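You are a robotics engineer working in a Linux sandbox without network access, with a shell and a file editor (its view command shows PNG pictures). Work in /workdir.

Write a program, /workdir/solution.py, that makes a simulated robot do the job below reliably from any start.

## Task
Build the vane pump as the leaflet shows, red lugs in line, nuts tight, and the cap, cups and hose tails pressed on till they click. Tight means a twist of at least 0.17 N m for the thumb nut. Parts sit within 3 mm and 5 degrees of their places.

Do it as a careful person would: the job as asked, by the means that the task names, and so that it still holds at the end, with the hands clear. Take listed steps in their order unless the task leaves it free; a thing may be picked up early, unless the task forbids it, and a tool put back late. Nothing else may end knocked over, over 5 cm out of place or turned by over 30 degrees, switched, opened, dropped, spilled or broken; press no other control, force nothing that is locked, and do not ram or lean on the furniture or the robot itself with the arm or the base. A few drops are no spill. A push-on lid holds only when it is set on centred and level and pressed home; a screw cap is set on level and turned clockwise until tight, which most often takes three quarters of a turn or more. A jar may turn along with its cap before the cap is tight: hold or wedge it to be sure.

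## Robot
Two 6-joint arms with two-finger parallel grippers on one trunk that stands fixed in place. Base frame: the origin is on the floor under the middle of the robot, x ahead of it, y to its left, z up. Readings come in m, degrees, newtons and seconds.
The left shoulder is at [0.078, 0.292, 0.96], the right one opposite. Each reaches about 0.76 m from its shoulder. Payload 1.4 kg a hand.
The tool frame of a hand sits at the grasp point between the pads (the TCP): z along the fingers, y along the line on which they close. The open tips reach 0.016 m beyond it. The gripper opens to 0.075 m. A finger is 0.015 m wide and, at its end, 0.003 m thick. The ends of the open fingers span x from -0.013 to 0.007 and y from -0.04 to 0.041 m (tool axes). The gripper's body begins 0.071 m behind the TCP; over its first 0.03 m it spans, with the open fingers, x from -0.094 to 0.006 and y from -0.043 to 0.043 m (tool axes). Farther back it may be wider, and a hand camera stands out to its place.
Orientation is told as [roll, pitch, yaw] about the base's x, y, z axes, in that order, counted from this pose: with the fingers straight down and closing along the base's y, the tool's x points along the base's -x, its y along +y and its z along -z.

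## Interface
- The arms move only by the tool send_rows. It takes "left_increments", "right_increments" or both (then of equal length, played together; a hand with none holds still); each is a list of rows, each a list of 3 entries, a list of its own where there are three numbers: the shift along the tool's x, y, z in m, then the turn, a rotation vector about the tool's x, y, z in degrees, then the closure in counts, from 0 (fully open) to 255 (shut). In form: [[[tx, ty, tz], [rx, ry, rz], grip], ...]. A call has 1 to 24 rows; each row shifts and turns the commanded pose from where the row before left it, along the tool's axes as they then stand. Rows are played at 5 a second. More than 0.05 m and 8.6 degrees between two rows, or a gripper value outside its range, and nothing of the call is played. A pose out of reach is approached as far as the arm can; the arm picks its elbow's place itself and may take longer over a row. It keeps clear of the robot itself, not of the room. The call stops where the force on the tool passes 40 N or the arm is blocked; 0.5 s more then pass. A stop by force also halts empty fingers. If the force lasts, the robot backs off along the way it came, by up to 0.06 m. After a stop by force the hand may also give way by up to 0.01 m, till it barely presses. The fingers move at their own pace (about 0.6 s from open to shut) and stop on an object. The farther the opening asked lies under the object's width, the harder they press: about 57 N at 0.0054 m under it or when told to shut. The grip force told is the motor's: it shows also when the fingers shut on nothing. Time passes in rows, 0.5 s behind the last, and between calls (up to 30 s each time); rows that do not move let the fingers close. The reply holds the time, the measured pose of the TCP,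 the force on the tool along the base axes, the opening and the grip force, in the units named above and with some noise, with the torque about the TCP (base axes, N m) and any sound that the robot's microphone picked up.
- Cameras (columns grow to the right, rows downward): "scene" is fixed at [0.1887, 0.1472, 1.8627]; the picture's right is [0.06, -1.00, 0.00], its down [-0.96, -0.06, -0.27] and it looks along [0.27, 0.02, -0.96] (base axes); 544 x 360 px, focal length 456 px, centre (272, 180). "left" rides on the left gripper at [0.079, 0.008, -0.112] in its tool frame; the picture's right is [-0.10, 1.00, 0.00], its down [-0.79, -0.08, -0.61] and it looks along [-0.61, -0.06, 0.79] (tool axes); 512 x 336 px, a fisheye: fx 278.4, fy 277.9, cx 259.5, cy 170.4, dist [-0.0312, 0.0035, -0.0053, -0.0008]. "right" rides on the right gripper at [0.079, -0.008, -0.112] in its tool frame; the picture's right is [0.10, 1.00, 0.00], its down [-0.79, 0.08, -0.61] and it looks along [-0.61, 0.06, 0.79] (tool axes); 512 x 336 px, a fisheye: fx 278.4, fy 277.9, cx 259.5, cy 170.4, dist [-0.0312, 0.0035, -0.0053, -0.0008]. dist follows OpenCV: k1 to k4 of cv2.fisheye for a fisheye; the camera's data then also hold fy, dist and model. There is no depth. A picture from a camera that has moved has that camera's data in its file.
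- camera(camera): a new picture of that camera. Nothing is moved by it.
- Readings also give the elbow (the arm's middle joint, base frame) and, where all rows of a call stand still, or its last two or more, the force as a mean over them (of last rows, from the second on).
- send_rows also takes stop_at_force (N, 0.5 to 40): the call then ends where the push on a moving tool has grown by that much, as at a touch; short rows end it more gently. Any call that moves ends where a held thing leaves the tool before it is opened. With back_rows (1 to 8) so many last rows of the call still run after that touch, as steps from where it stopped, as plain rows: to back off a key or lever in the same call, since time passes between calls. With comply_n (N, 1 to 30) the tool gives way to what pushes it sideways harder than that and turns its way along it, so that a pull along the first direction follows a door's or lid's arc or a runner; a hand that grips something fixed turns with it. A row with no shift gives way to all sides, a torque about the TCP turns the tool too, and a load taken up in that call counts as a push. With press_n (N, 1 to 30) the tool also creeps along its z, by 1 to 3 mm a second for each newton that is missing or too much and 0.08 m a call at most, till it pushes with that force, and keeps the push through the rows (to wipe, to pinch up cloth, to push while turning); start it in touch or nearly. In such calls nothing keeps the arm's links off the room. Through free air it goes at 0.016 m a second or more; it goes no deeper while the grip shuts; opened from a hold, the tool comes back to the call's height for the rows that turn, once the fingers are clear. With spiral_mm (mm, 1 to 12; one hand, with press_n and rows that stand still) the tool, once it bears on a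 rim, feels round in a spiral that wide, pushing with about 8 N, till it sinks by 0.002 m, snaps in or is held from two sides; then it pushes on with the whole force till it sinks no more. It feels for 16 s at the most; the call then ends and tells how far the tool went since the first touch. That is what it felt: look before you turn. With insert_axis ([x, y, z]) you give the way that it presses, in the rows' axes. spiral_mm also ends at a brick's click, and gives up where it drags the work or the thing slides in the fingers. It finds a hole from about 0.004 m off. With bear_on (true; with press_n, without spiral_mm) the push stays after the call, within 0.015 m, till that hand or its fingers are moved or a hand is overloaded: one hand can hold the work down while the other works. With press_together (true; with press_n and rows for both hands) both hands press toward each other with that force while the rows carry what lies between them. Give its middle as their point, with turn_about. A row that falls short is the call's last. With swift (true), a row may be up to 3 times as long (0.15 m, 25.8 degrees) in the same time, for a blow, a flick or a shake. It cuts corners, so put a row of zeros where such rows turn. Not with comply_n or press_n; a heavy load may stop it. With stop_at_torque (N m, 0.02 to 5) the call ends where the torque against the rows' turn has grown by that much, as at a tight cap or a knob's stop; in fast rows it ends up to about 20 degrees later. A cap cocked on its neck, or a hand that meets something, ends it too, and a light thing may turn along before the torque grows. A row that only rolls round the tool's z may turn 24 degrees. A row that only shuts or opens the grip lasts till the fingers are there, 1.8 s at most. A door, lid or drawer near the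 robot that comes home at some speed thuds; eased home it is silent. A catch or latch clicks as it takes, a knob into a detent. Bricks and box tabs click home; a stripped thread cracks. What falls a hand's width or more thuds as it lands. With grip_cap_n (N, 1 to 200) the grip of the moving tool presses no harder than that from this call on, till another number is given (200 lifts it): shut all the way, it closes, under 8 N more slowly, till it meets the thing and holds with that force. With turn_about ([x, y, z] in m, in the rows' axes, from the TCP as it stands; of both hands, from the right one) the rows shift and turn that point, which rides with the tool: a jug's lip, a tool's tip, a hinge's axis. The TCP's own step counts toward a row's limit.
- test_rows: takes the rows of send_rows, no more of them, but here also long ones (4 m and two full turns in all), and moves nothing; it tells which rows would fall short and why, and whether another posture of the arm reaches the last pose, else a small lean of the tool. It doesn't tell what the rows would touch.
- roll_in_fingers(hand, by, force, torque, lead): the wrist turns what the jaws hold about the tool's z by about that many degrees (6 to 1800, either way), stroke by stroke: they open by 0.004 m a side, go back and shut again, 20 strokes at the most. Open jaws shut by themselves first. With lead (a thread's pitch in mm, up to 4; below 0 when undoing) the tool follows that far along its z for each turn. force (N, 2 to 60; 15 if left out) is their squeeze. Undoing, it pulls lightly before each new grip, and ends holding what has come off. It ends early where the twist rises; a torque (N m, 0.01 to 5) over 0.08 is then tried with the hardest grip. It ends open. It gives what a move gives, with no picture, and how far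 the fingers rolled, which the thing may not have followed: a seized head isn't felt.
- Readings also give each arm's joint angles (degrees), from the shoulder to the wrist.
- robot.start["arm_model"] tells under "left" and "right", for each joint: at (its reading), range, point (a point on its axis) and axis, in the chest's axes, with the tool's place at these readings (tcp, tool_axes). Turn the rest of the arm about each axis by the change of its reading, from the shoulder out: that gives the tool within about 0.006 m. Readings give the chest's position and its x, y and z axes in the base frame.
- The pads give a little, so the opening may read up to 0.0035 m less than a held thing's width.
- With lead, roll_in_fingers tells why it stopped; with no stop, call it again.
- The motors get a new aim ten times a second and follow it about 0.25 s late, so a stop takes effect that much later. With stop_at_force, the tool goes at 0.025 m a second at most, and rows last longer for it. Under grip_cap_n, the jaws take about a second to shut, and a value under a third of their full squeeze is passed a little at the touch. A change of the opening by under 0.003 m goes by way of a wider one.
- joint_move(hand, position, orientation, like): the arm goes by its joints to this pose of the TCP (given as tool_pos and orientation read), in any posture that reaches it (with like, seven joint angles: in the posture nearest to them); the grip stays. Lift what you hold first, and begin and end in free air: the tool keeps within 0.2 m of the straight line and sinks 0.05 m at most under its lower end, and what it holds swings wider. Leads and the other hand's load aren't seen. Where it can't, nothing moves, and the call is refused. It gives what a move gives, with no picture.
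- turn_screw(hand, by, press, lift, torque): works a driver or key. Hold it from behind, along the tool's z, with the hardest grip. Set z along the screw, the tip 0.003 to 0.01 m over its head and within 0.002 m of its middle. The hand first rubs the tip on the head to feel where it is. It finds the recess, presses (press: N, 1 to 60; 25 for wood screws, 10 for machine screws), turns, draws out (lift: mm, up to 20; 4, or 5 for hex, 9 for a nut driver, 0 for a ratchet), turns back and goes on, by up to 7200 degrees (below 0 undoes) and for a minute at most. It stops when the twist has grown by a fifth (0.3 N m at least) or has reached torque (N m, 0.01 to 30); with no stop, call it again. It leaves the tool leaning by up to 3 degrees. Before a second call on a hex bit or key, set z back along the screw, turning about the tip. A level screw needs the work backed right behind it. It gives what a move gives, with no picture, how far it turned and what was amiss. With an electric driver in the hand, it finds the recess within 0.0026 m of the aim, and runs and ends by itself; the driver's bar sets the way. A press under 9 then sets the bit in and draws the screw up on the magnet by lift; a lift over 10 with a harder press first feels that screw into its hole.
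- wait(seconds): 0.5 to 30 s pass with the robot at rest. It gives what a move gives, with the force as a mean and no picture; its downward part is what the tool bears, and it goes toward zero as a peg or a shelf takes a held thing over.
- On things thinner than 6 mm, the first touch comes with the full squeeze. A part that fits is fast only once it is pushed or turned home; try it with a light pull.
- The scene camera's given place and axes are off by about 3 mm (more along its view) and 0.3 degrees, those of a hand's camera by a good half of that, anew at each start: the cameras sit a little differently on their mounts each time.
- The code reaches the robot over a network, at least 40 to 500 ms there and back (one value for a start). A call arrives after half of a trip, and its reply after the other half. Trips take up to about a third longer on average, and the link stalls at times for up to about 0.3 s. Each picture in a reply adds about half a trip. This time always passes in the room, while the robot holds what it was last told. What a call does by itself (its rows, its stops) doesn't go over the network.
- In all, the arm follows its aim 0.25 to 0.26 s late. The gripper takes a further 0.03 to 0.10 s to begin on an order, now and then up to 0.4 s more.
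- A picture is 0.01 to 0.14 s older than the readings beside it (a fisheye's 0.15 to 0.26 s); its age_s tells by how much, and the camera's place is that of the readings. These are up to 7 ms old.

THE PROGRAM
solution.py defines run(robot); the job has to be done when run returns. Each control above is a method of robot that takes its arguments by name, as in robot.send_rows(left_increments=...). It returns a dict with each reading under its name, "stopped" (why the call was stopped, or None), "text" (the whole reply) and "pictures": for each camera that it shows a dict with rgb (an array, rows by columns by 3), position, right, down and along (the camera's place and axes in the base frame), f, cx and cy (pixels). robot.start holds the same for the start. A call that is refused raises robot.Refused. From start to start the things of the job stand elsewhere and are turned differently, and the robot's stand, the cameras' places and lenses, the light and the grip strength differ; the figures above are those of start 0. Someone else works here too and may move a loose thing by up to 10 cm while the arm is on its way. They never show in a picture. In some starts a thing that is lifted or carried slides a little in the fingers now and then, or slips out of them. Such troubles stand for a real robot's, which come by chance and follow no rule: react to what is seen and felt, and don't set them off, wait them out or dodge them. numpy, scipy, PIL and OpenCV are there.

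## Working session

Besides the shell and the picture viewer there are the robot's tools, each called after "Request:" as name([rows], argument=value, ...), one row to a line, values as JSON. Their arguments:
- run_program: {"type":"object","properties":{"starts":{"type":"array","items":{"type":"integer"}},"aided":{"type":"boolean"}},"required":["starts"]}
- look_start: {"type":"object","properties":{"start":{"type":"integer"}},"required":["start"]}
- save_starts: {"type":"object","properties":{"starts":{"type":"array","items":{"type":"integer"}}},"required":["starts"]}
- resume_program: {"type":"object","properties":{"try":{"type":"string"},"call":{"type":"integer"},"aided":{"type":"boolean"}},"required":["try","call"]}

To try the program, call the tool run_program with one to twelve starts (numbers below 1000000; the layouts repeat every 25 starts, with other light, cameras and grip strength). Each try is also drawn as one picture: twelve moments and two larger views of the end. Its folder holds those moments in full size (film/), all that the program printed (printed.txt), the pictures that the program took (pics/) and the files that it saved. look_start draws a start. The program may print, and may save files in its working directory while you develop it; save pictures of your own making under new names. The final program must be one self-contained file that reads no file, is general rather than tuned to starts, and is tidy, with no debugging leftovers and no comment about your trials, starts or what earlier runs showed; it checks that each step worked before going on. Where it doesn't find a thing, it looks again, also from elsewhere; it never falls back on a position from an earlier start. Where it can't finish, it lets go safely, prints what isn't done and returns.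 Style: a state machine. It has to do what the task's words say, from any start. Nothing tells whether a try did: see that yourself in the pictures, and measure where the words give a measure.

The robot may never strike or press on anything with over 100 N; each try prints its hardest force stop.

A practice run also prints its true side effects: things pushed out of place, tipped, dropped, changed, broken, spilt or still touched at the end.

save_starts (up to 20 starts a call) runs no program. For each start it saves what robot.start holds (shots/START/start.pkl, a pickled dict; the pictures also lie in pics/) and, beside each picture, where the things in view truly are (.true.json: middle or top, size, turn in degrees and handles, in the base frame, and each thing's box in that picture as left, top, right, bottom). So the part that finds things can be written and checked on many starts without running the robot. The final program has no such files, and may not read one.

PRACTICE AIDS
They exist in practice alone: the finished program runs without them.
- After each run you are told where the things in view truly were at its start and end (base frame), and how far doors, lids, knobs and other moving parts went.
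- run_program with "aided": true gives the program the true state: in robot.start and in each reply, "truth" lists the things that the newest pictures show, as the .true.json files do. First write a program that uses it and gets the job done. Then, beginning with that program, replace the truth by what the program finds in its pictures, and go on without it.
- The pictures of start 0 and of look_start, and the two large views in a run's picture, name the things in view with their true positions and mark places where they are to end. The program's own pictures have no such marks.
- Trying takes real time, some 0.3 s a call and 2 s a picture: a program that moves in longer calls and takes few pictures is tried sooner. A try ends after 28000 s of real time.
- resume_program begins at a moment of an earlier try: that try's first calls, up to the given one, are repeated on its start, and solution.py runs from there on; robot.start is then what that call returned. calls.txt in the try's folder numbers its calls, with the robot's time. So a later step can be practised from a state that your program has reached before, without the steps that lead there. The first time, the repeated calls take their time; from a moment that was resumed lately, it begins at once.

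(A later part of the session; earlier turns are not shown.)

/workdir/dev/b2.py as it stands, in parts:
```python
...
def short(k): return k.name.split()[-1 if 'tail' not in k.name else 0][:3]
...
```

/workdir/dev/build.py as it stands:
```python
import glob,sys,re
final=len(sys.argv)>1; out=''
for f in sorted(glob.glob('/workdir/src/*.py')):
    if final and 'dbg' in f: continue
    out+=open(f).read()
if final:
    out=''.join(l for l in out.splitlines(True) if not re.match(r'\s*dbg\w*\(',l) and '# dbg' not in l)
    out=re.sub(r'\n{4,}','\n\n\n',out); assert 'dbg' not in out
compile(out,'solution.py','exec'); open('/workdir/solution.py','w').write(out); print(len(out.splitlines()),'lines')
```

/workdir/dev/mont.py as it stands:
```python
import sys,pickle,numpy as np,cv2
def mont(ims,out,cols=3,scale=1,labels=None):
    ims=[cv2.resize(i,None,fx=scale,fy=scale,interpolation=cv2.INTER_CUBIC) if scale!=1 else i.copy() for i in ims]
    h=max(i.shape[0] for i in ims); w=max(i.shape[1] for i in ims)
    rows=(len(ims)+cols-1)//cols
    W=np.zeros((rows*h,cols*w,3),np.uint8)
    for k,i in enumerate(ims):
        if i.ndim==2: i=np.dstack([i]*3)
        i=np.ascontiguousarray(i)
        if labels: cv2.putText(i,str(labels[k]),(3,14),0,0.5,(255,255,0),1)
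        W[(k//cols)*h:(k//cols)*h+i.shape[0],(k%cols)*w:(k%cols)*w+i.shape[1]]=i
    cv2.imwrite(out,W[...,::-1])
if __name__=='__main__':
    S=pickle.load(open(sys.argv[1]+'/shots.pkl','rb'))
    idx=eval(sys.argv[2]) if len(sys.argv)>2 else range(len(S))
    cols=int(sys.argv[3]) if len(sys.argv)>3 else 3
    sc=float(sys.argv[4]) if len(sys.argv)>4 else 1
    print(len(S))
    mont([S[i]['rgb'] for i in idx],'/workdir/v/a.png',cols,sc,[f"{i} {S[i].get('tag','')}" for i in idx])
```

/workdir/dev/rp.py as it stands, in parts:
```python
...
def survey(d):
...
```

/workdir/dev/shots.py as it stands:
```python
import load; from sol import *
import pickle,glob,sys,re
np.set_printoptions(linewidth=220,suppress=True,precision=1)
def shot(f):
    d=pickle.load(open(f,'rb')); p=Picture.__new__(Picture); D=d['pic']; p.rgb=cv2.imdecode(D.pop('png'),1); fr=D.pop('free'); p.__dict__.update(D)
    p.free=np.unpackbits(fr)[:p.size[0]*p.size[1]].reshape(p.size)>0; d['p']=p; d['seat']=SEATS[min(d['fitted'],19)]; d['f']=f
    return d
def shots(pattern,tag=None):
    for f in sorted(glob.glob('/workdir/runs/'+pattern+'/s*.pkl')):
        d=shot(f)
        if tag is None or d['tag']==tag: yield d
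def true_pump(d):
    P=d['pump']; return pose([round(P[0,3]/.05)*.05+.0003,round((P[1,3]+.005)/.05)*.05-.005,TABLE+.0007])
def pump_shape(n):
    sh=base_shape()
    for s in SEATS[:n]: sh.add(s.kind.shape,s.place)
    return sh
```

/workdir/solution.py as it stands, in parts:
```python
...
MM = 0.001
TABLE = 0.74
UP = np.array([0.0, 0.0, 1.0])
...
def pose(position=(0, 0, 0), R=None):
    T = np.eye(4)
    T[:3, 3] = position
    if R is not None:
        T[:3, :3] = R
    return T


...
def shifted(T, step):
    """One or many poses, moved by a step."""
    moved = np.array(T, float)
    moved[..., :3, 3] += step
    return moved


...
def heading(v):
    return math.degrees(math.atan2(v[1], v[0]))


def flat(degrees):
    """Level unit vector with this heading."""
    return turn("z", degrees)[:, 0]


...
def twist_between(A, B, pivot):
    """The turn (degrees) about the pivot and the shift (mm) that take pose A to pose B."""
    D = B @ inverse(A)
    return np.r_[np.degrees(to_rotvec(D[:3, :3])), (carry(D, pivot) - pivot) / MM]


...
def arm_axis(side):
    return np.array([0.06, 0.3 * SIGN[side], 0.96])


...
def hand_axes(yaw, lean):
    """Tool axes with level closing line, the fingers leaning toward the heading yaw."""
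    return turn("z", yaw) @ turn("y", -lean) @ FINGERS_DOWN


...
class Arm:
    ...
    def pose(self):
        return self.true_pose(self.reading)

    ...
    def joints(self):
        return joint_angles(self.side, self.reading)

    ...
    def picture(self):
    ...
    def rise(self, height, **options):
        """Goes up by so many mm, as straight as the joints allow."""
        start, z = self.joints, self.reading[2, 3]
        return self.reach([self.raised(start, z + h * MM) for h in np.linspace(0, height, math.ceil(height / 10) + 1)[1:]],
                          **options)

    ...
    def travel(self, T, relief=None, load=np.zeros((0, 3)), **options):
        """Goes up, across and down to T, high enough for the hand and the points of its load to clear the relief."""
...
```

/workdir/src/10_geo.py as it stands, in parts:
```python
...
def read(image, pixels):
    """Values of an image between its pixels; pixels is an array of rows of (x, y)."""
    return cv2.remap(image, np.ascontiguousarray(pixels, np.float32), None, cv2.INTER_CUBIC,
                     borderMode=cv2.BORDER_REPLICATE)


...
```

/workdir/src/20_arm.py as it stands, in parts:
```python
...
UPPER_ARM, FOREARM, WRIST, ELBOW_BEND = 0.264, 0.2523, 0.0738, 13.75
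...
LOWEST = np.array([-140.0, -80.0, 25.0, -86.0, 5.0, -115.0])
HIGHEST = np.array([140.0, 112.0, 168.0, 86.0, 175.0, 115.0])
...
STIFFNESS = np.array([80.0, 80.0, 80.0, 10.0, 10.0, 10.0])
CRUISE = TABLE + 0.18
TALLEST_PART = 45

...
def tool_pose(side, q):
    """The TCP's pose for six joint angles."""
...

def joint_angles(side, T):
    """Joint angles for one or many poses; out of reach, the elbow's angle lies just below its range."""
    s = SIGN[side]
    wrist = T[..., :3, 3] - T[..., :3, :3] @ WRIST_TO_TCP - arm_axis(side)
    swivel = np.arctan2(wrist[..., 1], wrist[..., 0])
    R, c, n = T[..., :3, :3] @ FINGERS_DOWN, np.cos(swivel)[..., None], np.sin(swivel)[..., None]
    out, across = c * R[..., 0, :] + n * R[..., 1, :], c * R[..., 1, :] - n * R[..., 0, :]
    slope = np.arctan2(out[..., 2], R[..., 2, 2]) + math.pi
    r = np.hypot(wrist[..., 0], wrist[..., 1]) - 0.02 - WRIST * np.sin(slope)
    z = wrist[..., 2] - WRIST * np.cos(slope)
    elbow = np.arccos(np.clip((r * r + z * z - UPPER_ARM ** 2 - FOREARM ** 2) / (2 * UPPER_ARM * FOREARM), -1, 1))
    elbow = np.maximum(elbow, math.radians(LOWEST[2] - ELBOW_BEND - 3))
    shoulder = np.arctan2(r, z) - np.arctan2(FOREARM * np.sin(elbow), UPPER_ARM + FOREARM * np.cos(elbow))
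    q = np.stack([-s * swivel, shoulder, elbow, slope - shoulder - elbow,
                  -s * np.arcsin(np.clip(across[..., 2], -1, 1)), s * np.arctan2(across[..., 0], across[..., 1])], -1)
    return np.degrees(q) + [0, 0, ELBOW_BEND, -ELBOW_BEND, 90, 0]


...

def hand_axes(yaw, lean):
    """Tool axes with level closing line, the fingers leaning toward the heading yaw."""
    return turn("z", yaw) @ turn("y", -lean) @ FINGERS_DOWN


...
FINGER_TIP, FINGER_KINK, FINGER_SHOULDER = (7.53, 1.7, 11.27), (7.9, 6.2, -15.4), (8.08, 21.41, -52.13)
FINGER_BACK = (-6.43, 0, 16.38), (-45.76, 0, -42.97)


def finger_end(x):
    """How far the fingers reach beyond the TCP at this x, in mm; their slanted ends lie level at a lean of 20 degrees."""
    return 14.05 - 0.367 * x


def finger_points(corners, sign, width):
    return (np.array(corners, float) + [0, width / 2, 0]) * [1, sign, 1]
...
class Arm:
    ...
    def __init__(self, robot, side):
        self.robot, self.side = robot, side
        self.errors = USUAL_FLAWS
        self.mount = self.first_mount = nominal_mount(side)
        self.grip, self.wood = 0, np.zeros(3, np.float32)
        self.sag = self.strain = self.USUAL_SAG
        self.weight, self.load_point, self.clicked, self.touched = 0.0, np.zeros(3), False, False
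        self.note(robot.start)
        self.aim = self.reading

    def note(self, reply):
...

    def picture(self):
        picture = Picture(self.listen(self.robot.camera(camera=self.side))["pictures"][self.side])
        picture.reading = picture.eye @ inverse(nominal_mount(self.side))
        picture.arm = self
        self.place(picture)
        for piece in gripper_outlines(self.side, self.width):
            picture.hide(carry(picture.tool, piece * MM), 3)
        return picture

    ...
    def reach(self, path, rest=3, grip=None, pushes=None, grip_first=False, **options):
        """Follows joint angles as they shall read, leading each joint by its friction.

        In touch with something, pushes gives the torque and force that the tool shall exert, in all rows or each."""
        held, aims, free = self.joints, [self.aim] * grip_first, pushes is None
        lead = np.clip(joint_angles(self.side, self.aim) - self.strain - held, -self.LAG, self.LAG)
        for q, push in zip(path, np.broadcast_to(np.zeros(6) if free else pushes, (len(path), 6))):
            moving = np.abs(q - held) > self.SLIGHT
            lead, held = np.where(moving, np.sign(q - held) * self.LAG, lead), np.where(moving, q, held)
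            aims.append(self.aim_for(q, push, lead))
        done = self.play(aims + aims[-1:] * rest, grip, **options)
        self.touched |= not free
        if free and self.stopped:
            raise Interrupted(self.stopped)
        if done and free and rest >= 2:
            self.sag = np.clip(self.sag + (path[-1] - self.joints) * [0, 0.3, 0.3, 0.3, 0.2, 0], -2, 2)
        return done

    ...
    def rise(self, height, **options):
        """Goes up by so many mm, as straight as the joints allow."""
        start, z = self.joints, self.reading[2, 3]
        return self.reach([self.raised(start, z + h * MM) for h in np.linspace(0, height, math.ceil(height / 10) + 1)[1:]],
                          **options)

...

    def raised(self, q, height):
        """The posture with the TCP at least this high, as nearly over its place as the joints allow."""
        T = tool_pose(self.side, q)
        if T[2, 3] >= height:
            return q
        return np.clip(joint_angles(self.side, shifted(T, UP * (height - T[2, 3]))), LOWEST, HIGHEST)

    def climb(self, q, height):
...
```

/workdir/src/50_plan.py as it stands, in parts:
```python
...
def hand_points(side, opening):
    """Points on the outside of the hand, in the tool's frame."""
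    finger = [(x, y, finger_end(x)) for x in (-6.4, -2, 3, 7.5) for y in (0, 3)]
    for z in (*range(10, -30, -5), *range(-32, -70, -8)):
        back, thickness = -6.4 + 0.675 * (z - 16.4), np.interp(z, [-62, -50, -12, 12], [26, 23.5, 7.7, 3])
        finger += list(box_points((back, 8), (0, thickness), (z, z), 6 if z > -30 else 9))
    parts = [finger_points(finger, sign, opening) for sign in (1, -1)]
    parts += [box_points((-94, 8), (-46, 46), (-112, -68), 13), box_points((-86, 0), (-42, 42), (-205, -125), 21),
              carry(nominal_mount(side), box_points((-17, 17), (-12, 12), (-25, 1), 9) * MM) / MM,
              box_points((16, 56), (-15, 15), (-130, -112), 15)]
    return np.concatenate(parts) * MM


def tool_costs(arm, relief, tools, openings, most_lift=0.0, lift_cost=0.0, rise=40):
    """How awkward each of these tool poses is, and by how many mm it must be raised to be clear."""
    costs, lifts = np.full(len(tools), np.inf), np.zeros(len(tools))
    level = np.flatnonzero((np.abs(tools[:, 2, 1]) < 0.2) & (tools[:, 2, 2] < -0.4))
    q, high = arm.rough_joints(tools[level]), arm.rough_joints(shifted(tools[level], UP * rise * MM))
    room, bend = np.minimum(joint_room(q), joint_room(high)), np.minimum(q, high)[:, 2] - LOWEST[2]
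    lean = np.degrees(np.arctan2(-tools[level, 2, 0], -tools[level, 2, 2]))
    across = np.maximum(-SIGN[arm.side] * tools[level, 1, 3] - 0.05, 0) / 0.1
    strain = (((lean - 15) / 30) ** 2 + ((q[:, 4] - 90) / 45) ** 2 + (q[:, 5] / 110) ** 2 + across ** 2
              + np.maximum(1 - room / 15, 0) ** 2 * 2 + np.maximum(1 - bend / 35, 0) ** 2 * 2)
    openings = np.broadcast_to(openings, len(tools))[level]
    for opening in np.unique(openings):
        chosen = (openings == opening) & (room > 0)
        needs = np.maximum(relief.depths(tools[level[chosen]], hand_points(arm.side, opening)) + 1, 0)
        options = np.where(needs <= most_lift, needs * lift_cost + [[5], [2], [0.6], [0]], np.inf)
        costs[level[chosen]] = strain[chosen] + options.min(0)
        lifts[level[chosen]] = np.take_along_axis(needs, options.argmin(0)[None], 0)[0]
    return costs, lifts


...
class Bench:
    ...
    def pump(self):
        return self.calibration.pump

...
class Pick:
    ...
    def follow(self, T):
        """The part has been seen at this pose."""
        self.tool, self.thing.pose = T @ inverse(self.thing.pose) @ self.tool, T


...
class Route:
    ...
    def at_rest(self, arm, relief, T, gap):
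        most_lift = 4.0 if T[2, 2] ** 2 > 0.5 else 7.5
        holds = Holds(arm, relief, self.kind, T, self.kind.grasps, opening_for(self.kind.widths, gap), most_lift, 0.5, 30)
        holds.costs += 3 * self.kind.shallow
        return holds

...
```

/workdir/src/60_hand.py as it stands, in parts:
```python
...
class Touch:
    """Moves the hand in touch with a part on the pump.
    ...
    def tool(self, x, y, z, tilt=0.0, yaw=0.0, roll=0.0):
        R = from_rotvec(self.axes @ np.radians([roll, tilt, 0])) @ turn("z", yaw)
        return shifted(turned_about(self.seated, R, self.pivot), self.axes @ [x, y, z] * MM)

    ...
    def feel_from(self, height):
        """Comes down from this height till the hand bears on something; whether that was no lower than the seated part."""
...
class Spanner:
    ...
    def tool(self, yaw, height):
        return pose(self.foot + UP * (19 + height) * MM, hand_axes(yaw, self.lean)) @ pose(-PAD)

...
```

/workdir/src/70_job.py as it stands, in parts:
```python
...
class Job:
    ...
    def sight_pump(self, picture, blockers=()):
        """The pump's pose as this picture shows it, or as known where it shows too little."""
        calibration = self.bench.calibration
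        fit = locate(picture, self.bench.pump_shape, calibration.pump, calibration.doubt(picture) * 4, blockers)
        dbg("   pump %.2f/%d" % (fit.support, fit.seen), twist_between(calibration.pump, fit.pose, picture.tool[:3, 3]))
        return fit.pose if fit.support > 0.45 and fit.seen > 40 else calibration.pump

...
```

```bash
cd /workdir && cat dev/x1.py | head -40; cat dev/g11.py | head -60; cat dev/load.py; cat dev/rp.py
```

```text
np.set_printoptions(linewidth=250, suppress=True, precision=1)
def run(robot):
    a = Arm(robot, "right"); Arm(robot, "left").park()
    A, B, C, D = np.array([[27.1, 42.1, 59.6, 82.5, 91.8, 26.1], [20.5, 62, 25, 86, 92.9, 4.4], [-3, 49.8, 45, 77.2, 91.2, -4], [20, 50, 60, 45, 92, 4]])
    def go(q, pace, ease):
        s = a.joints; n = math.ceil(np.abs(q - s).max() / pace); t = np.linspace(0, 1, n + 1)[1:]
        if ease: n = math.ceil(n * 1.5); t = np.linspace(0, 1, n + 1)[1:]; t = t * t * (3 - 2 * t)
        t0 = a.reply["time"]; a.reach([s + (q - s) * x for x in t], 0); out = ['%d rows %.1fs' % (n, a.reply["time"] - t0), (a.joints - q)[:4]]
        for _ in range(5):
            r = robot.camera(camera="right"); p = Picture(r["pictures"]["right"]); out.append((joint_angles("right", p.eye @ inverse(nominal_mount("right"))) - q)[1:4])
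        print(pace, ease, *out); a.play([a.aim]); print('   then', (a.joints - q)[:4], a.reply["time"] - t0, [k for k in r if k != "pictures"][:3])
    a.travel(flawed_pose("right", A, a.errors))
    for pace, ease in ((6, 0), (6, 1), (3, 1)):
        for q in (B, C, D, A): go(q, pace, ease)
import pickle,numpy as np,collections
np.set_printoptions(linewidth=220,suppress=True,precision=1)
R=pickle.load(open('../v/slid.pkl','rb'))
def old(F):
    b=max(F[1:],key=lambda f:f[0]); return b if b[0]>max(F[0][0]+.12,.45) else F[0]
def mk(base,margin,least,by=0):
    def g(F):
        ev=lambda f:(f[0]*(1-by*f[3])-base)*f[1]
        b=max(F[1:],key=ev); return b if ev(b)>max(ev(F[0]),0)+margin*np.sqrt(b[1]) and b[0]>max(least,F[0][0]+.1) else F[0]
    return g
for name,g in [('old',old)]+[((b,m,l,y),mk(b,m,l,y)) for b in (.3,.45) for m in (.5,1) for l in (.5,.6) for y in (0,1)]:
    print(name,*['real%d bad %d'%(r,sum(np.linalg.norm(g(x[r])[4])>3 for x in R)) for r in (0,4,8)],[x['f'][5:]+x['k'][-4:] for x in R if np.linalg.norm(g(x[0])[4])>3][:7])
g=mk(.3,1,.5); print(collections.Counter(x['k'] for x in R),collections.Counter(x['k'] for x in R if np.linalg.norm(g(x[8])[4])>3),collections.Counter(x['k'] for x in R if np.linalg.norm(g(x[4])[4])>3))
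import glob,sys,types
def load(upto="89"):
    m=types.ModuleType('sol'); sys.modules['sol']=m
    for f in sorted(glob.glob('/workdir/src/*.py')):
        if f.split('/')[-1][:2]<=upto: exec(compile(open(f).read(),f,'exec'),m.__dict__)
    return m
load()
"""replay the survey (and later sweeps) of a run from its saved pictures"""
import load; from sol import *
import sol,json,glob,sys,pickle,time,os
from g3 import calls
from mont import mont
np.set_printoptions(linewidth=220,suppress=True,precision=1)
def pic(f):
    j=json.load(open(f)); j['rgb']=cv2.imread(f[:-4]+'png')[...,::-1].copy(); return j
class Fake:
    Refused=Exception
    def __init__(s,d):
        s.d=d; s.C=calls(d); F=sorted((f for f in glob.glob(d+'/pics/*.json') if '/000_' not in f),key=lambda f:int(f.split('/')[-1].split('_')[0]))
        s.F=list(zip([n for n in s.C if s.C[n]['name']=='camera'],F)); s.k=0; s.n=0
        s.start={'stopped':None,'text':'','time':0,'pictures':{c:pic(d+'/pics/000_%s.json'%c) for c in SIGN}}
        for c in SIGN: s.start.update({c+'_orientation':[0,0,0],c+'_tool_pos':[.3,0,1],c+'_wrist_force':[0,0,0],c+'_wrist_torque':[0,0,0],c+'_gripper_width':.075,c+'_grasp_force':0})
    def seek(s,call): s.k=next(i for i,(n,f) in enumerate(s.F) if n>call)
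    def next(s,arms):
        n,f=s.F[s.k]; side=f.split('_')[-1][:-5]; a=arms[side=='right']; a.width=float(re.search(side+r'_gripper_width: (\S+)',s.C[max(m for m in s.C if m<n and s.C[m]['name']!='camera')]['text'])[1])*1e3
        return a.picture()
    def camera(s,camera):
        n,f=s.F[s.k]; s.k+=1; assert camera in f,(camera,f); return {'text':'','pictures':{camera:pic(f)}}
def survey(d):
    r=Fake(d); arms=[Arm(r,c) for c in SIGN]
    for a in arms: a.find_mount(r.start['pictures'][a.side])
    P=[r.next(arms) for _ in range(12)]
    for a in arms: learn_wood(a,P)
    cal=find_pump(arms,P); end=int(re.search(r'# (CHOOSE|SEARCH).*call (\d+)',open(d+'/log.txt').read())[2])
    while r.F[r.k][0]<=end: P.append(r.next(arms)); cal.learn(P[-1],BASE)
    for p in P: p.arm.place(p)
    return r,arms,Bench(cal,P),P
def top(pictures,things=(),stands=(),mask=None):
    num=np.zeros((*BENCH.shape[:2],3)); den=np.zeros(BENCH.shape[:2])+1e-9
    for p in pictures:
        c,sh=on_bench(p,p.rgb,TABLE+.01); w=sh/((BENCH-p.eye[:3,3])**2).sum(-1)**4; num+=c*w[...,None]; den+=w
    im=np.uint8(num/den[...,None])
    if mask is not None: im[mask]=im[mask]*.6+np.array([0,0,100])
    im=cv2.resize(im,None,fx=2,fy=2)
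    for t in things: cv2.circle(im,tuple(int(v)*2 for v in cell_of(t.middle)[::-1]),int(t.kind.radius/CELL*2)+3,(0,255,0),1)
    for st,T in stands: cv2.polylines(im,[np.array([cell_of(carry(T,[a*st.half[0],b*st.half[1],0]))[::-1] for a,b in((1,1),(1,-1),(-1,-1),(-1,1))],np.int32)*2],True,(255,0,0),1)
    return im[::-1,::-1].copy()
def show(ts): return ' '.join('%s(%d,%d)r%d/%.2f'%(t.kind.name.split()[-1][:4],*(t.middle[:2]*1e3),t.rest,t.score) for t in ts)
if __name__=='__main__':
    ims=[]
    for s,call,n in eval(sys.argv[2]):
        r,arms,B,P=survey('/workdir/runs/%s_start%d'%(sys.argv[1],s)); ims.append(top(P,B.things,B.stands,(B.clutter>0)|~B.top))
        B.fitted=[]; [B.fit(x) for x in SEATS[:n]]; r.seek(call); P=[r.next(arms) for _ in range(12)]; B.renew(P); ims.append(top(P,B.things,B.stands)); print(s,len(B.things),show(B.things))
    mont(ims,'/workdir/v/a.png',2,0.8)
```

```bash
cd /workdir && cat dev/g10.py | head -40; cat > dev/x2.py <<'EOF'

def run(robot):
    out = sys.stdout; sys.stdout = open('log.txt', 'w', buffering=1)
    job = Job(Tap(robot)); JOB.append(job); job.survey(); b = job.bench
    spots = b.spots(NUT)
    arm = job.arm
    spot = min(spots, key=lambda s: abs(math.dist(s[:2], arm_axis(arm.side)[:2]) - 0.44) + 0.3 * math.dist(s, b.pump[:3, 3]))
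    relief = b.relief(); print(spot, file=out)
    for lean in (-15, -5, 5, 15, 25, 35, 45):
        R = hand_axes(heading(spot - arm_axis(arm.side)), lean); T = pose(spot + UP * 0.013, R)
        if not np.isfinite(tool_costs(arm, relief, shifted(T[None], UP * .006), 6)[0][0]): print(lean, 'no room', file=out); continue
        arm.travel(shifted(T, UP * 0.03), relief, opening=6)
        p = arm.picture(); pump = job.sight_pump(p); dz = twist_between(b.pump, pump, p.tool[:3, 3])[5]
        t = Touch(arm, T, spot, flat(0)); t.feel_from(12); res = []
        for N in (2, 5, 2):
            t.follow([(*t.now[:2], t.now[2] - 0.5)] * 3, N); res.append((arm.pose[2, 3] - TABLE) / MM)
        P = arm.pose; print('lean %.1f' % math.degrees(math.atan2(-P[2, 0], -P[2, 2])), 'depth', np.array(res), 'pump dz %.1f' % dz, 'model %.1f' % (-hand_points(arm.side, 6) @ P[2, :3] / MM).max(), 'box %.1f' % (-np.array([[7, 0, 16], [-7, 0, 16]]) @ P[2, :3]).max(), arm.joints.round(), file=out)
        arm.rise(30)
    sys.stdout = out
EOF
python dev/build.py && cat dev/x2.py >> solution.py
```

```text
from shots import *
import collections
cases=[]; prev=None
for d in shots('04[15]_*'):
    if d['tag']=='held': prev=d
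    elif d['tag']=='over' and prev is not None:
        if not ('33' in d['f'][-12:-8] and int(d['f'][-7:-4])>36): cases.append((prev,d))
        prev=None
    else: prev=None
def masked(p,shape,T,r=2):
    q=copy.copy(p); m=np.zeros(p.size,np.uint8); pts,runs,_,_=visible_edges(p,shape,T)
    for a,b in zip(p.project(carry(T,pts-runs*1.2*MM)),p.project(carry(T,pts+runs*1.2*MM))): cv2.line(m,tuple(np.round(a).astype(int)),tuple(np.round(b).astype(int)),1,r)
    q.free=p.free&(m==0); return q
out=[]
for h,d in cases:
    k=d['seat'].kind; p=d['p']; place=inverse(h['p'].tool)@h['poses'][0]; true=p.tool@place; pivot=carry(p.tool,PAD); axes=p.tool[:3,:3]; yaw=2 if k.period else .5
    q=masked(p,pump_shape(d['fitted']),d['poses'][1]); row=dict(f=d['f'][-16:-4],k=k.name)
    for real in (0,4,8):
        e=shifted(true,UP*real*MM)
        F=[Fit(q,k.shape,e,spread([.5,.8,yaw],[1,.4,1],axes),pivot)]+[Fit(q,k.shape,shifted(e,-UP*s*MM),spread([.7,4,yaw],[1.5,.4,1.5],axes),pivot,reach=6) for s in range(0,16,3)]
        row[real]=[(f.support,f.seen,paint_match(p,Thing(k,f.pose)) or 0,paint_beyond(p,Thing(k,f.pose)),(carry(f.pose,k.middle)-carry(true,k.middle))/MM) for f in F]
    out.append(row)
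pickle.dump(out,open('../v/slid.pkl','wb')); print(len(out))
2385 lines
```

Request:
run_program(starts=[3,8,21])

```text
start 3: the program ran to its end; ended at 175 s after 94 calls; force stops 0; side effects: none; picture: runs/047_start3/film.png
truly, at the start (base frame, m): slotted rotor middle [0.571, -0.071, 0.755], turned -118.0 degrees; cylinder ring middle [0.461, 0.159, 0.755], turned -113.0 degrees; end plate middle [0.485, 0.337, 0.75], turned -75.0 degrees; carbon vane middle [0.319, 0.227, 0.763], turned -18.0 degrees; carbon vane middle [0.309, 0.196, 0.763], turned -18.0 degrees; carbon vane middle [0.299, 0.166, 0.763], turned -18.0 degrees; carbon vane middle [0.289, 0.136, 0.763], turned -18.0 degrees; dowel pin middle [0.431, -0.425, 0.754], turned -153.0 degrees; dowel pin middle [0.362, -0.064, 0.754], turned 48.0 degrees; ball bearing middle [0.292, 0.025, 0.744], turned 28.0 degrees; felt filter middle [0.325, -0.076, 0.753], turned -150.0 degrees; felt filter middle [0.567, -0.254, 0.753], turned 122.0 degrees; thumb nut middle [0.341, -0.156, 0.752], turned 29.0 degrees; thumb nut middle [0.378, -0.393, 0.769], turned 154.0 degrees; thumb nut middle [0.45, -0.216, 0.752], turned -42.0 degrees; blue hose tail middle [0.529, -0.354, 0.761], turned -152.0 degrees
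truly, at the end (base frame, m): slotted rotor middle [0.571, -0.071, 0.755], turned -118.0 degrees; cylinder ring middle [0.461, 0.159, 0.755], turned -113.0 degrees; end plate middle [0.485, 0.337, 0.75], turned -75.0 degrees; carbon vane middle [0.319, 0.227, 0.763], turned -18.0 degrees; carbon vane middle [0.309, 0.196, 0.763], turned -18.0 degrees; carbon vane middle [0.299, 0.166, 0.763], turned -18.0 degrees; carbon vane middle [0.289, 0.136, 0.763], turned -18.0 degrees; dowel pin middle [0.431, -0.425, 0.754], turned -153.0 degrees; dowel pin middle [0.362, -0.064, 0.754], turned 48.0 degrees; ball bearing middle [0.292, 0.025, 0.744], turned 28.0 degrees; felt filter middle [0.325, -0.076, 0.753], turned -150.0 degrees; felt filter middle [0.567, -0.254, 0.753], turned 122.0 degrees; thumb nut middle [0.341, -0.156, 0.752], turned 29.0 degrees; thumb nut middle [0.378, -0.393, 0.769], turned 154.0 degrees; thumb nut middle [0.45, -0.216, 0.752], turned -42.0 degrees; blue hose tail middle [0.529, -0.354, 0.761], turned -152.0 degrees
[ 0.3 -0.   0.7]
lean -15.2 depth [17.  16.3 17.2] pump dz 0.6 model 17.5 box 17.3 [61. 67. 55. 71. 90.  2.]
lean -4.9 depth [15.6 15.3 15.7] pump dz -0.2 model 16.9 box 16.5 [61. 55. 76. 52. 91.  2.]
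lean 5.1 depth [15.7 15.4 15.6] pump dz -0.6 model 15.8 box 16.6 [61. 46. 92. 35. 91.  3.]
lean 15.0 depth [16.6 16.2 16.4] pump dz -0.3 model 14.2 box 17.3 [ 61.  38. 106.  19.  91.   3.]
lean 25.1 depth [16.5 16.1 16.3] pump dz -0.7 model 13.4 box 17.5 [ 62.  33. 119.   2.  92.   3.]
35 no room
45 no room

start 8: the program ran to its end; ended at 198 s after 95 calls; force stops 0; side effects: none; picture: runs/047_start8/film.png
truly, at the start (base frame, m): slotted rotor middle [0.29, 0.149, 0.755], turned -122.0 degrees; cylinder ring middle [0.506, 0.204, 0.755], turned 42.0 degrees; end plate middle [0.534, 0.39, 0.75], turned 58.0 degrees; carbon vane middle [0.314, 0.379, 0.763], turned 19.0 degrees; carbon vane middle [0.324, 0.349, 0.763], turned 19.0 degrees; carbon vane middle [0.335, 0.319, 0.763], turned 19.0 degrees; carbon vane middle [0.346, 0.288, 0.763], turned 19.0 degrees; dowel pin middle [0.615, 0.005, 0.754], turned -174.0 degrees; dowel pin middle [0.669, -0.3, 0.754], turned -12.0 degrees; ball bearing middle [0.28, -0.211, 0.744], turned 62.0 degrees; felt filter middle [0.338, 0.023, 0.753], turned 67.0 degrees; felt filter middle [0.595, -0.118, 0.753], turned 33.0 degrees; thumb nut middle [0.545, 0.089, 0.752], turned -124.0 degrees; thumb nut middle [0.429, -0.227, 0.752], turned -114.0 degrees; thumb nut middle [0.548, -0.313, 0.752], turned 117.0 degrees; blue hose tail middle [0.599, -0.252, 0.761], turned 88.0 degrees
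truly, at the end (base frame, m): slotted rotor middle [0.29, 0.149, 0.755], turned -122.0 degrees; cylinder ring middle [0.506, 0.204, 0.755], turned 42.0 degrees; end plate middle [0.534, 0.39, 0.75], turned 58.0 degrees; carbon vane middle [0.314, 0.379, 0.763], turned 19.0 degrees; carbon vane middle [0.324, 0.349, 0.763], turned 19.0 degrees; carbon vane middle [0.335, 0.319, 0.763], turned 19.0 degrees; carbon vane middle [0.346, 0.288, 0.763], turned 19.0 degrees; dowel pin middle [0.615, 0.005, 0.754], turned -174.0 degrees; ball bearing middle [0.28, -0.211, 0.744], turned 62.0 degrees; felt filter middle [0.338, 0.023, 0.753], turned 67.0 degrees; felt filter middle [0.595, -0.118, 0.753], turned 33.0 degrees; thumb nut middle [0.545, 0.089, 0.752], turned -124.0 degrees; thumb nut middle [0.429, -0.227, 0.752], turned -114.0 degrees; thumb nut middle [0.548, -0.313, 0.752], turned 117.0 degrees; blue hose tail middle [0.599, -0.252, 0.761], turned 88.0 degrees; red hose tail middle [0.279, -0.109, 0.761], turned -148.0 degrees
[ 0.3 -0.   0.7]
lean -15.4 depth [17.8 17.  17.6] pump dz 1.3 model 17.5 box 17.3 [58. 63. 63. 68. 88. -1.]
lean -5.1 depth [16.3 15.8 16.2] pump dz 0.6 model 16.9 box 16.6 [58. 53. 81. 50. 88. -1.]
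lean 5.0 depth [16.5 16.2 16.3] pump dz 0.2 model 15.8 box 16.6 [58. 43. 97. 34. 88. -0.]
lean 14.9 depth [16.6 16.4 16.6] pump dz -0.1 model 14.2 box 17.3 [ 58.  36. 110.  18.  88.   0.]
lean 24.9 depth [16.6 16.2 16.6] pump dz 0.0 model 13.4 box 17.5 [ 58.  31. 122.   1.  89.   0.]
35 no room
45 no room

start 21: the program ran to its end; ended at 150 s after 75 calls; force stops 0; side effects: none; picture: runs/047_start21/film.png
truly, at the start (base frame, m): slotted rotor middle [0.302, -0.022, 0.755], turned -81.0 degrees; cylinder ring middle [0.504, 0.246, 0.755], turned 70.0 degrees; end plate middle [0.471, 0.421, 0.75], turned 111.0 degrees; carbon vane middle [0.306, 0.421, 0.763], turned -2.0 degrees; carbon vane middle [0.305, 0.389, 0.763], turned -2.0 degrees; carbon vane middle [0.303, 0.357, 0.763], turned -2.0 degrees; carbon vane middle [0.302, 0.325, 0.763], turned -2.0 degrees; ball bearing middle [0.25, -0.294, 0.744], turned 21.0 degrees; felt filter middle [0.251, -0.128, 0.753], turned 59.0 degrees; felt filter middle [0.309, -0.38, 0.753], turned -70.0 degrees; thumb nut middle [0.262, -0.209, 0.752], turned 109.0 degrees; thumb nut middle [0.596, -0.365, 0.752], turned 136.0 degrees; thumb nut middle [0.611, -0.287, 0.752], turned -83.0 degrees; blue hose tail middle [0.594, 0.037, 0.761], turned 133.0 degrees; red hose tail middle [0.481, -0.206, 0.761], turned 29.0 degrees; bearing cap middle [0.298, 0.094, 0.757], turned -43.0 degrees
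truly, at the end (base frame, m): slotted rotor middle [0.302, -0.022, 0.755], turned -81.0 degrees; cylinder ring middle [0.504, 0.246, 0.755], turned 70.0 degrees; end plate middle [0.471, 0.421, 0.75], turned 111.0 degrees; dowel pin middle [0.62, -0.138, 0.754], turned -70.0 degrees; dowel pin middle [0.615, -0.071, 0.754], turned -143.0 degrees; ball bearing middle [0.25, -0.294, 0.744], turned 21.0 degrees; felt filter middle [0.251, -0.128, 0.753], turned 59.0 degrees; felt filter middle [0.309, -0.38, 0.753], turned -70.0 degrees; thumb nut middle [0.262, -0.209, 0.752], turned 109.0 degrees; thumb nut middle [0.596, -0.365, 0.752], turned 136.0 degrees; thumb nut middle [0.611, -0.287, 0.752], turned -83.0 degrees; blue hose tail middle [0.594, 0.037, 0.761], turned 133.0 degrees; red hose tail middle [0.481, -0.206, 0.761], turned 29.0 degrees; bearing cap middle [0.298, 0.094, 0.757], turned -43.0 degrees; filter cup middle [0.557, -0.117, 0.76], turned 8.0 degrees; filter cup middle [0.436, -0.403, 0.76], turned -31.0 degrees
[0.6 0.1 0.7]
-15 no room
-5 no room
5 no room
15 no room
lean 24.9 depth [15.6 14.8 15.6] pump dz -0.4 model 13.4 box 17.5 [19. 64. 59. 33. 89. -0.]
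lean 34.9 depth [14.6 14.1 14.6] pump dz -0.6 model 13.6 box 17.1 [19. 56. 78. 12. 89. -0.]
lean 45.1 depth [13.1 12.2 13. ] pump dz -1.5 model 13.3 box 16.3 [19. 53. 91. -8. 89. -0.]
```

```bash
cd /workdir && cp -r src src_045
cd dev && cat > t.py <<'EOF'
import load; from sol import *
np.set_printoptions(linewidth=220,suppress=True,precision=0)
for side,L in {"left":[(0.27, 0.12, 0, -6), (0.40, 0.12, -10, 0), (0.52, 0.16, -15, 12), (0.52, 0.40, 5, 12),(0.40, 0.42, 0, 0), (0.27, 0.40, 0, -6),(0.49,0.17,-15,14),(0.50,0.17,-15,16),(0.50,0.40,5,14),(.5,.16,-15,18)],
  "right":[(0.27, -0.10, 0, -6), (0.40, -0.10, 0, 0), (0.51, -0.13, 15, 12), (0.52, -0.33, 0, 12),(0.40, -0.33, 0, 0), (0.27, -0.33, 0, -6),(0.49,-0.14,15,16),(0.50,-0.33,0,14),(.49,-.13,15,18)]}.items():
    for x,y,yaw,lean in L:
        print(side,(x,y,yaw,lean),*[joint_angles(side,pose([x,y,0.925],hand_axes(yaw+a,lean))) for a in (0,20,-20)])
EOF
python t.py
```

```text
left (0.27, 0.12, 0, -6) [ 34.  14. 102.  68.  87.  33.] [ 31.  11. 106.  66.  85.  51.] [37. 17. 99. 70. 88. 17.]
left (0.4, 0.12, -10, 0) [26. 36. 70. 74. 90. 16.] [24. 34. 73. 73. 90. 34.] [28. 36. 69. 75. 90. -2.]
left (0.52, 0.16, -15, 12) [17. 51. 43. 74. 90.  2.] [17. 51. 42. 75. 94. 21.] [ 17.  51.  43.  75.  86. -17.]
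left (0.52, 0.4, 5, 12) [-12.  47.  50.  71.  89.  -7.] [-12.  47.  50.  71.  93.  12.] [-12.  47.  49.  72.  85. -26.]
left (0.4, 0.42, 0, 0) [-17.  30.  79.  71.  90. -17.] [-20.  30.  79.  71.  90.   0.] [-15.  28.  82.  70.  90. -35.]
left (0.27, 0.4, 0, -6) [-20.   7. 111.  68.  92. -20.] [-24.   8. 110.  68.  90.  -4.] [-16.   5. 114.  66.  94. -36.]
left (0.49, 0.17, -15, 14) [17. 38. 66. 62. 90.  2.] [17. 38. 66. 63. 95. 21.] [ 17.  38.  66.  63.  86. -18.]
left (0.5, 0.17, -15, 16) [16. 38. 66. 60. 90.  1.] [17. 38. 65. 62. 96. 21.] [ 16.  38.  65.  61.  85. -18.]
left (0.5, 0.4, 5, 14) [-13.  38.  65.  63.  88.  -8.] [-13.  38.  65.  63.  93.  12.] [-13.  39.  64.  65.  84. -27.]
left (0.5, 0.16, -15, 18) [18. 37. 68. 57. 91.  3.] [18. 37. 67. 59. 97. 22.] [ 17.  37.  68.  58.  85. -17.]
right (0.27, -0.1, 0, -6) [36. 17. 99. 69. 86. 36.] [40. 19. 96. 71. 88. 19.] [ 34.  13. 104.  67.  85.  54.]
right (0.4, -0.1, 0, 0) [28. 37. 67. 75. 90. 28.] [29. 39. 65. 76. 90.  9.] [26. 35. 71. 74. 90. 46.]
right (0.51, -0.13, 15, 12) [21. 51. 43. 74. 91.  5.] [ 21.  51.  42.  75.  87. -14.] [20. 51. 42. 76. 95. 25.]
right (0.52, -0.33, 0, 12) [-4. 44. 56. 68. 89. -4.] [ -3.  44.  56.  70.  85. -23.] [-4. 44. 56. 69. 93. 16.]
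right (0.4, -0.33, 0, 0) [-4. 26. 85. 69. 90. -4.] [ -2.  25.  86.  69.  90. -22.] [-7. 26. 86. 69. 90. 13.]
right (0.27, -0.33, 0, -6) [ -6.   4. 115.  67.  91.  -6.] [ -2.   2. 116.  67.  92. -22.] [-11.   3. 115.  67.  89.   9.]
right (0.49, -0.14, 15, 16) [20. 38. 66. 60. 92.  5.] [ 20.  38.  65.  61.  86. -14.] [21. 39. 65. 62. 97. 25.]
right (0.5, -0.33, 0, 14) [-4. 36. 70. 61. 89. -4.] [ -4.  36.  69.  62.  84. -23.] [-4. 36. 69. 62. 94. 16.]
right (0.49, -0.13, 15, 18) [22. 37. 68. 57. 92.  6.] [ 21.  37.  68.  58.  86. -13.] [22. 38. 66. 60. 98. 26.]
```

```bash
cd /workdir && python - <<'EOF'
import re
def sub(f,a,b,n=1):
    s=open(f).read(); assert s.count(a)>=1,(f,a); 
    if n==1: assert s.count(a)==1,(f,a,s.count(a))
    open(f,'w').write(s.replace(a,b))
f='src/20_arm.py'
sub(f,'''def joint_angles(side, T):
    """Joint angles for one or many poses; out of reach, the elbow's angle lies just below its range."""''','''def joint_angles(side, T, least_bend=LOWEST[2] - 3):
    """Joint angles for one or many poses; where the elbow would be bent less than this, the hand falls short."""''')
sub(f,'''    elbow = np.arccos(np.clip((r * r + z * z - UPPER_ARM ** 2 - FOREARM ** 2) / (2 * UPPER_ARM * FOREARM), -1, 1))
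    elbow = np.maximum(elbow, math.radians(LOWEST[2] - ELBOW_BEND - 3))
''','''    squares, product = UPPER_ARM ** 2 + FOREARM ** 2, 2 * UPPER_ARM * FOREARM
    r = np.minimum(r, np.sqrt(np.abs(squares + product * math.cos(math.radians(least_bend - ELBOW_BEND)) - z * z)))
    elbow = np.arccos(np.clip((r * r + z * z - squares) / product, -1, 1))
''')
sub(f,'''CRUISE = TABLE + 0.18
''','''STRETCHED = 42.0
CRUISE = TABLE + 0.18
''')
sub(f,'''def finger_end(x):
    """How far the fingers reach beyond the TCP at this x, in mm; their slanted ends lie level at a lean of 20 degrees."""
    return 14.05 - 0.367 * x


''','')
sub(f,'''FINGER_BACK = (-6.43, 0, 16.38), (-45.76, 0, -42.97)
''','''FINGER_BACK = (-6.43, 0, 16.38), (-45.76, 0, -42.97)
# The pads end square, this many mm beyond the TCP and to either side of it.
PAD_END, PAD_SIDE = 15.4, 6.5
''')
sub(f,'''def hand_axes(yaw, lean):''','''def paced(start, path):
    """The same way in more rows where the elbow is nearly stretched, for the arm shakes if it moves fast there."""
    return [q for a, b in zip([start, *path], path) for q in np.linspace(
        a, b, 2 + int(abs(b[2] - a[2]) / np.interp(min(a[2], b[2]), [28, 48], [1.5, 8])))[1:]]


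def hand_axes(yaw, lean):''')
sub(f,'''self.weight, self.load_point, self.clicked, self.touched = 0.0, np.zeros(3), False, False
''','''self.weight, self.load_point = 0.0, np.zeros(3)
        self.clicked = self.touched = self.shaken = False
''')
sub(f,'''    def picture(self):
        picture =''','''    def picture(self):
        if self.shaken:
            self.note(self.robot.wait(seconds=2))
        self.shaken = False
        picture =''')
sub(f,'''        lead = np.clip(joint_angles(self.side, self.aim) - self.strain - held, -self.LAG, self.LAG)
''','''        lead = np.clip(joint_angles(self.side, self.aim) - self.strain - held, -self.LAG, self.LAG)
        if free:
            path = paced(held, path)
            bends = np.array([held, *path])[:, 2]
            self.shaken |= bends.min() < STRETCHED - 6 and np.ptp(bends) > 5
''')
sub(f,'''    def raised(self, q, height):
        """The posture with the TCP at least this high, as nearly over its place as the joints allow."""
        T = tool_pose(self.side, q)
        if T[2, 3] >= height:
            return q
        return np.clip(joint_angles(self.side, shifted(T, UP * (height - T[2, 3]))), LOWEST, HIGHEST)
''','''    def raised(self, q, height, least_bend=STRETCHED):
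        """The posture with the TCP at least this high, as nearly over its place as the joints allow."""
        T = tool_pose(self.side, q)
        if T[2, 3] >= height:
            return q
        return np.clip(joint_angles(self.side, shifted(T, UP * (height - T[2, 3])), min(q[2], least_bend)), LOWEST, HIGHEST)
''')
sub(f,'''        return self.reach([self.raised(start, z + h * MM) for h in np.linspace(0, height, math.ceil(height / 10) + 1)[1:]],
                          **options)''','''        heights = z + np.linspace(0, height, math.ceil(height / 10) + 1)[1:] * MM
        return self.reach([self.raised(start, h, LOWEST[2]) for h in heights], **options)''')
f='src/50_plan.py'
sub(f,'''    finger = [(x, y, finger_end(x)) for x in (-6.4, -2, 3, 7.5) for y in (0, 3)]''','''    finger = [(x, y, PAD_END - 0.8) for x in np.linspace(-PAD_SIDE, PAD_SIDE, 4) for y in (0, 3)]''')
sub(f,'''np.maximum(1 - room / 15, 0) ** 2 * 2 + np.maximum(1 - bend / 35, 0) ** 2 * 2)''','''sum(np.maximum(1 - left / ample, 0) ** 2 * cost for left, ample, cost in ((room, 15, 2), (bend, 35, 2), (bend, 20, 6))))''')
sub(f,"most_lift = 4.0 if T[2, 2] ** 2 > 0.5 else 7.5","most_lift = 3.0 if T[2, 2] ** 2 > 0.5 else 10.0")
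EOF
cat dev/b2.py; sed -n 1,30p dev/b0.py
```

```text
from b0 import *
import sys
def short(k): return k.name.split()[-1 if 'tail' not in k.name else 0][:3]
for s in eval(sys.argv[1]):
    B,arms=bench(s); out=[]; t0=time.time(); J=Job.__new__(Job); J.arms,J.bench=arms,B
    for seat in SEATS:
        for n in range(5):
            J.route=Route(arms,B,seat); own=B.things_of(seat.kind); st=J.route.start(own) or J.clearing_pick(own); R=J.route
            if st is None:
                t=own[0]; out.append('%s:NONE(%d,%d;seat %.1f)'%(short(seat.kind),*(t.middle[:2]*1e3),R.direct.min())); B.things.remove(t); break
            t,a,tool,w=st.thing,st.arm,st.tool,st.width; note=R.note; B.things.remove(t); R.relief=B.relief(); lean=math.degrees(math.atan2(-tool[2,0],-tool[2,2]))
            L=Load.__new__(Load); L.arm,L.place,L.width=a,inverse(tool)@t.pose,w
            d=R.destination(L,np.inf if st.makeshift else 0)
            if d is None: out.append('%s:NODEST'%short(t.kind)); break
            if note[0]>6.5 or not d[2] or n: out.append('%s%s%d[%.1f+%.1f]%s'%(short(t.kind),a.side[0].upper(),lean,note[1],R.note[1],'' if d[2] else '>'))
            if d[2] and seat.hold=='thread':
                S=Spanner(a,R.relief,d.pose[:3,3],6); out.append('(%d:%d)'%(S.lean,S.first-S.last))
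            if d[2]: break
            B.things.append(Thing(t.kind,d[0]))
        try:
            a,tool=fingertip_hold(arms,B.relief(),seat.kind,B.pump@seat.place); lean=math.degrees(math.atan2(-tool[2,0],-tool[2,2]))
            if abs(lean-20)>1: out.append('push-%s%d'%(short(seat.kind),lean))
        except Interrupted: out.append('NOPUSH-'+short(seat.kind))
        B.fitted.append(seat)
    print(s,'%.0fs'%(time.time()-t0),' '.join(out),flush=True)
from ds import *
KINDS={s.kind.name:s.kind for s in SEATS}
class Cal: pass
def bench(s):
    d,P,err,mounts=pickle.load(open('../v/bench%d.pkl'%s,'rb')); B=Bench.__new__(Bench); B.__dict__=d; B.calibration=Cal(); B.calibration.pump=P
    B.things=[Thing(KINDS[n],T,sc) for n,T,sc in B.things]; B.stands=[(RACK if r else HOLDER,T) for r,T in B.stands]; arms=[]
    for side,e,m in zip(SIGN,err,mounts):
        a=Arm.__new__(Arm); a.side,a.errors,a.mount=side,e,m; arms.append(a)
    B.clutter=B.clutter_heights()
    return B,arms
if __name__=='__main__':
    ims=[]
    for s in range(25):
        B,arms=bench(s); im=cv2.applyColorMap(np.uint8(np.sqrt(B.relief().layers[0][100:950:3,100:1600:3]/255)*255),cv2.COLORMAP_TURBO)[...,::-1].copy()
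        for p in B.spots(NUT): cv2.circle(im,(int((p[1]+.7)*1000/3),int((p[0]-.1)*1000/3)),3,(255,255,255),-1)
        ims.append(im[::-1,::-1].copy())
    mont(ims,'/workdir/v/a.png',5,0.8,list(range(25)))
```

```bash
cd /workdir && diff -r src src_045 | head -150
```

```text
diff -r src/20_arm.py src_045/20_arm.py
13d12
< STRETCHED = 42.0
33,34c32,33
< def joint_angles(side, T, least_bend=LOWEST[2] - 3):
<     """Joint angles for one or many poses; where the elbow would be bent less than this, the hand falls short."""
---
> def joint_angles(side, T):
>     """Joint angles for one or many poses; out of reach, the elbow's angle lies just below its range."""
43,45c42,43
<     squares, product = UPPER_ARM ** 2 + FOREARM ** 2, 2 * UPPER_ARM * FOREARM
<     r = np.minimum(r, np.sqrt(np.abs(squares + product * math.cos(math.radians(least_bend - ELBOW_BEND)) - z * z)))
<     elbow = np.arccos(np.clip((r * r + z * z - squares) / product, -1, 1))
---
>     elbow = np.arccos(np.clip((r * r + z * z - UPPER_ARM ** 2 - FOREARM ** 2) / (2 * UPPER_ARM * FOREARM), -1, 1))
>     elbow = np.maximum(elbow, math.radians(LOWEST[2] - ELBOW_BEND - 3))
90,95d87
< def paced(start, path):
<     """The same way in more rows where the elbow is nearly stretched, for the arm shakes if it moves fast there."""
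<     return [q for a, b in zip([start, *path], path) for q in np.linspace(
<         a, b, 2 + int(abs(b[2] - a[2]) / np.interp(min(a[2], b[2]), [28, 48], [1.5, 8])))[1:]]
< 
< 
113,114c105,109
< # The pads end square, this many mm beyond the TCP and to either side of it.
< PAD_END, PAD_SIDE = 15.4, 6.5
---
> 
> 
> def finger_end(x):
>     """How far the fingers reach beyond the TCP at this x, in mm; their slanted ends lie level at a lean of 20 degrees."""
>     return 14.05 - 0.367 * x
164,165c159
<         self.weight, self.load_point = 0.0, np.zeros(3)
<         self.clicked = self.touched = self.shaken = False
---
>         self.weight, self.load_point, self.clicked, self.touched = 0.0, np.zeros(3), False, False
208,210d201
<         if self.shaken:
<             self.note(self.robot.wait(seconds=2))
<         self.shaken = False
283,286d273
<         if free:
<             path = paced(held, path)
<             bends = np.array([held, *path])[:, 2]
<             self.shaken |= bends.min() < STRETCHED - 6 and np.ptp(bends) > 5
327,328c314,315
<         heights = z + np.linspace(0, height, math.ceil(height / 10) + 1)[1:] * MM
<         return self.reach([self.raised(start, h, LOWEST[2]) for h in heights], **options)
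---
>         return self.reach([self.raised(start, z + h * MM) for h in np.linspace(0, height, math.ceil(height / 10) + 1)[1:]],
>                           **options)
337c324
<     def raised(self, q, height, least_bend=STRETCHED):
---
>     def raised(self, q, height):
342c329
<         return np.clip(joint_angles(self.side, shifted(T, UP * (height - T[2, 3])), min(q[2], least_bend)), LOWEST, HIGHEST)
---
>         return np.clip(joint_angles(self.side, shifted(T, UP * (height - T[2, 3]))), LOWEST, HIGHEST)
diff -r src/50_plan.py src_045/50_plan.py
42c42
<     finger = [(x, y, PAD_END - 0.8) for x in np.linspace(-PAD_SIDE, PAD_SIDE, 4) for y in (0, 3)]
---
>     finger = [(x, y, finger_end(x)) for x in (-6.4, -2, 3, 7.5) for y in (0, 3)]
62c62
<               + sum(np.maximum(1 - left / ample, 0) ** 2 * cost for left, ample, cost in ((room, 15, 2), (bend, 35, 2), (bend, 20, 6))))
---
>               + np.maximum(1 - room / 15, 0) ** 2 * 2 + np.maximum(1 - bend / 35, 0) ** 2 * 2)
198c198
<         most_lift = 3.0 if T[2, 2] ** 2 > 0.5 else 10.0
---
>         most_lift = 4.0 if T[2, 2] ** 2 > 0.5 else 7.5
```

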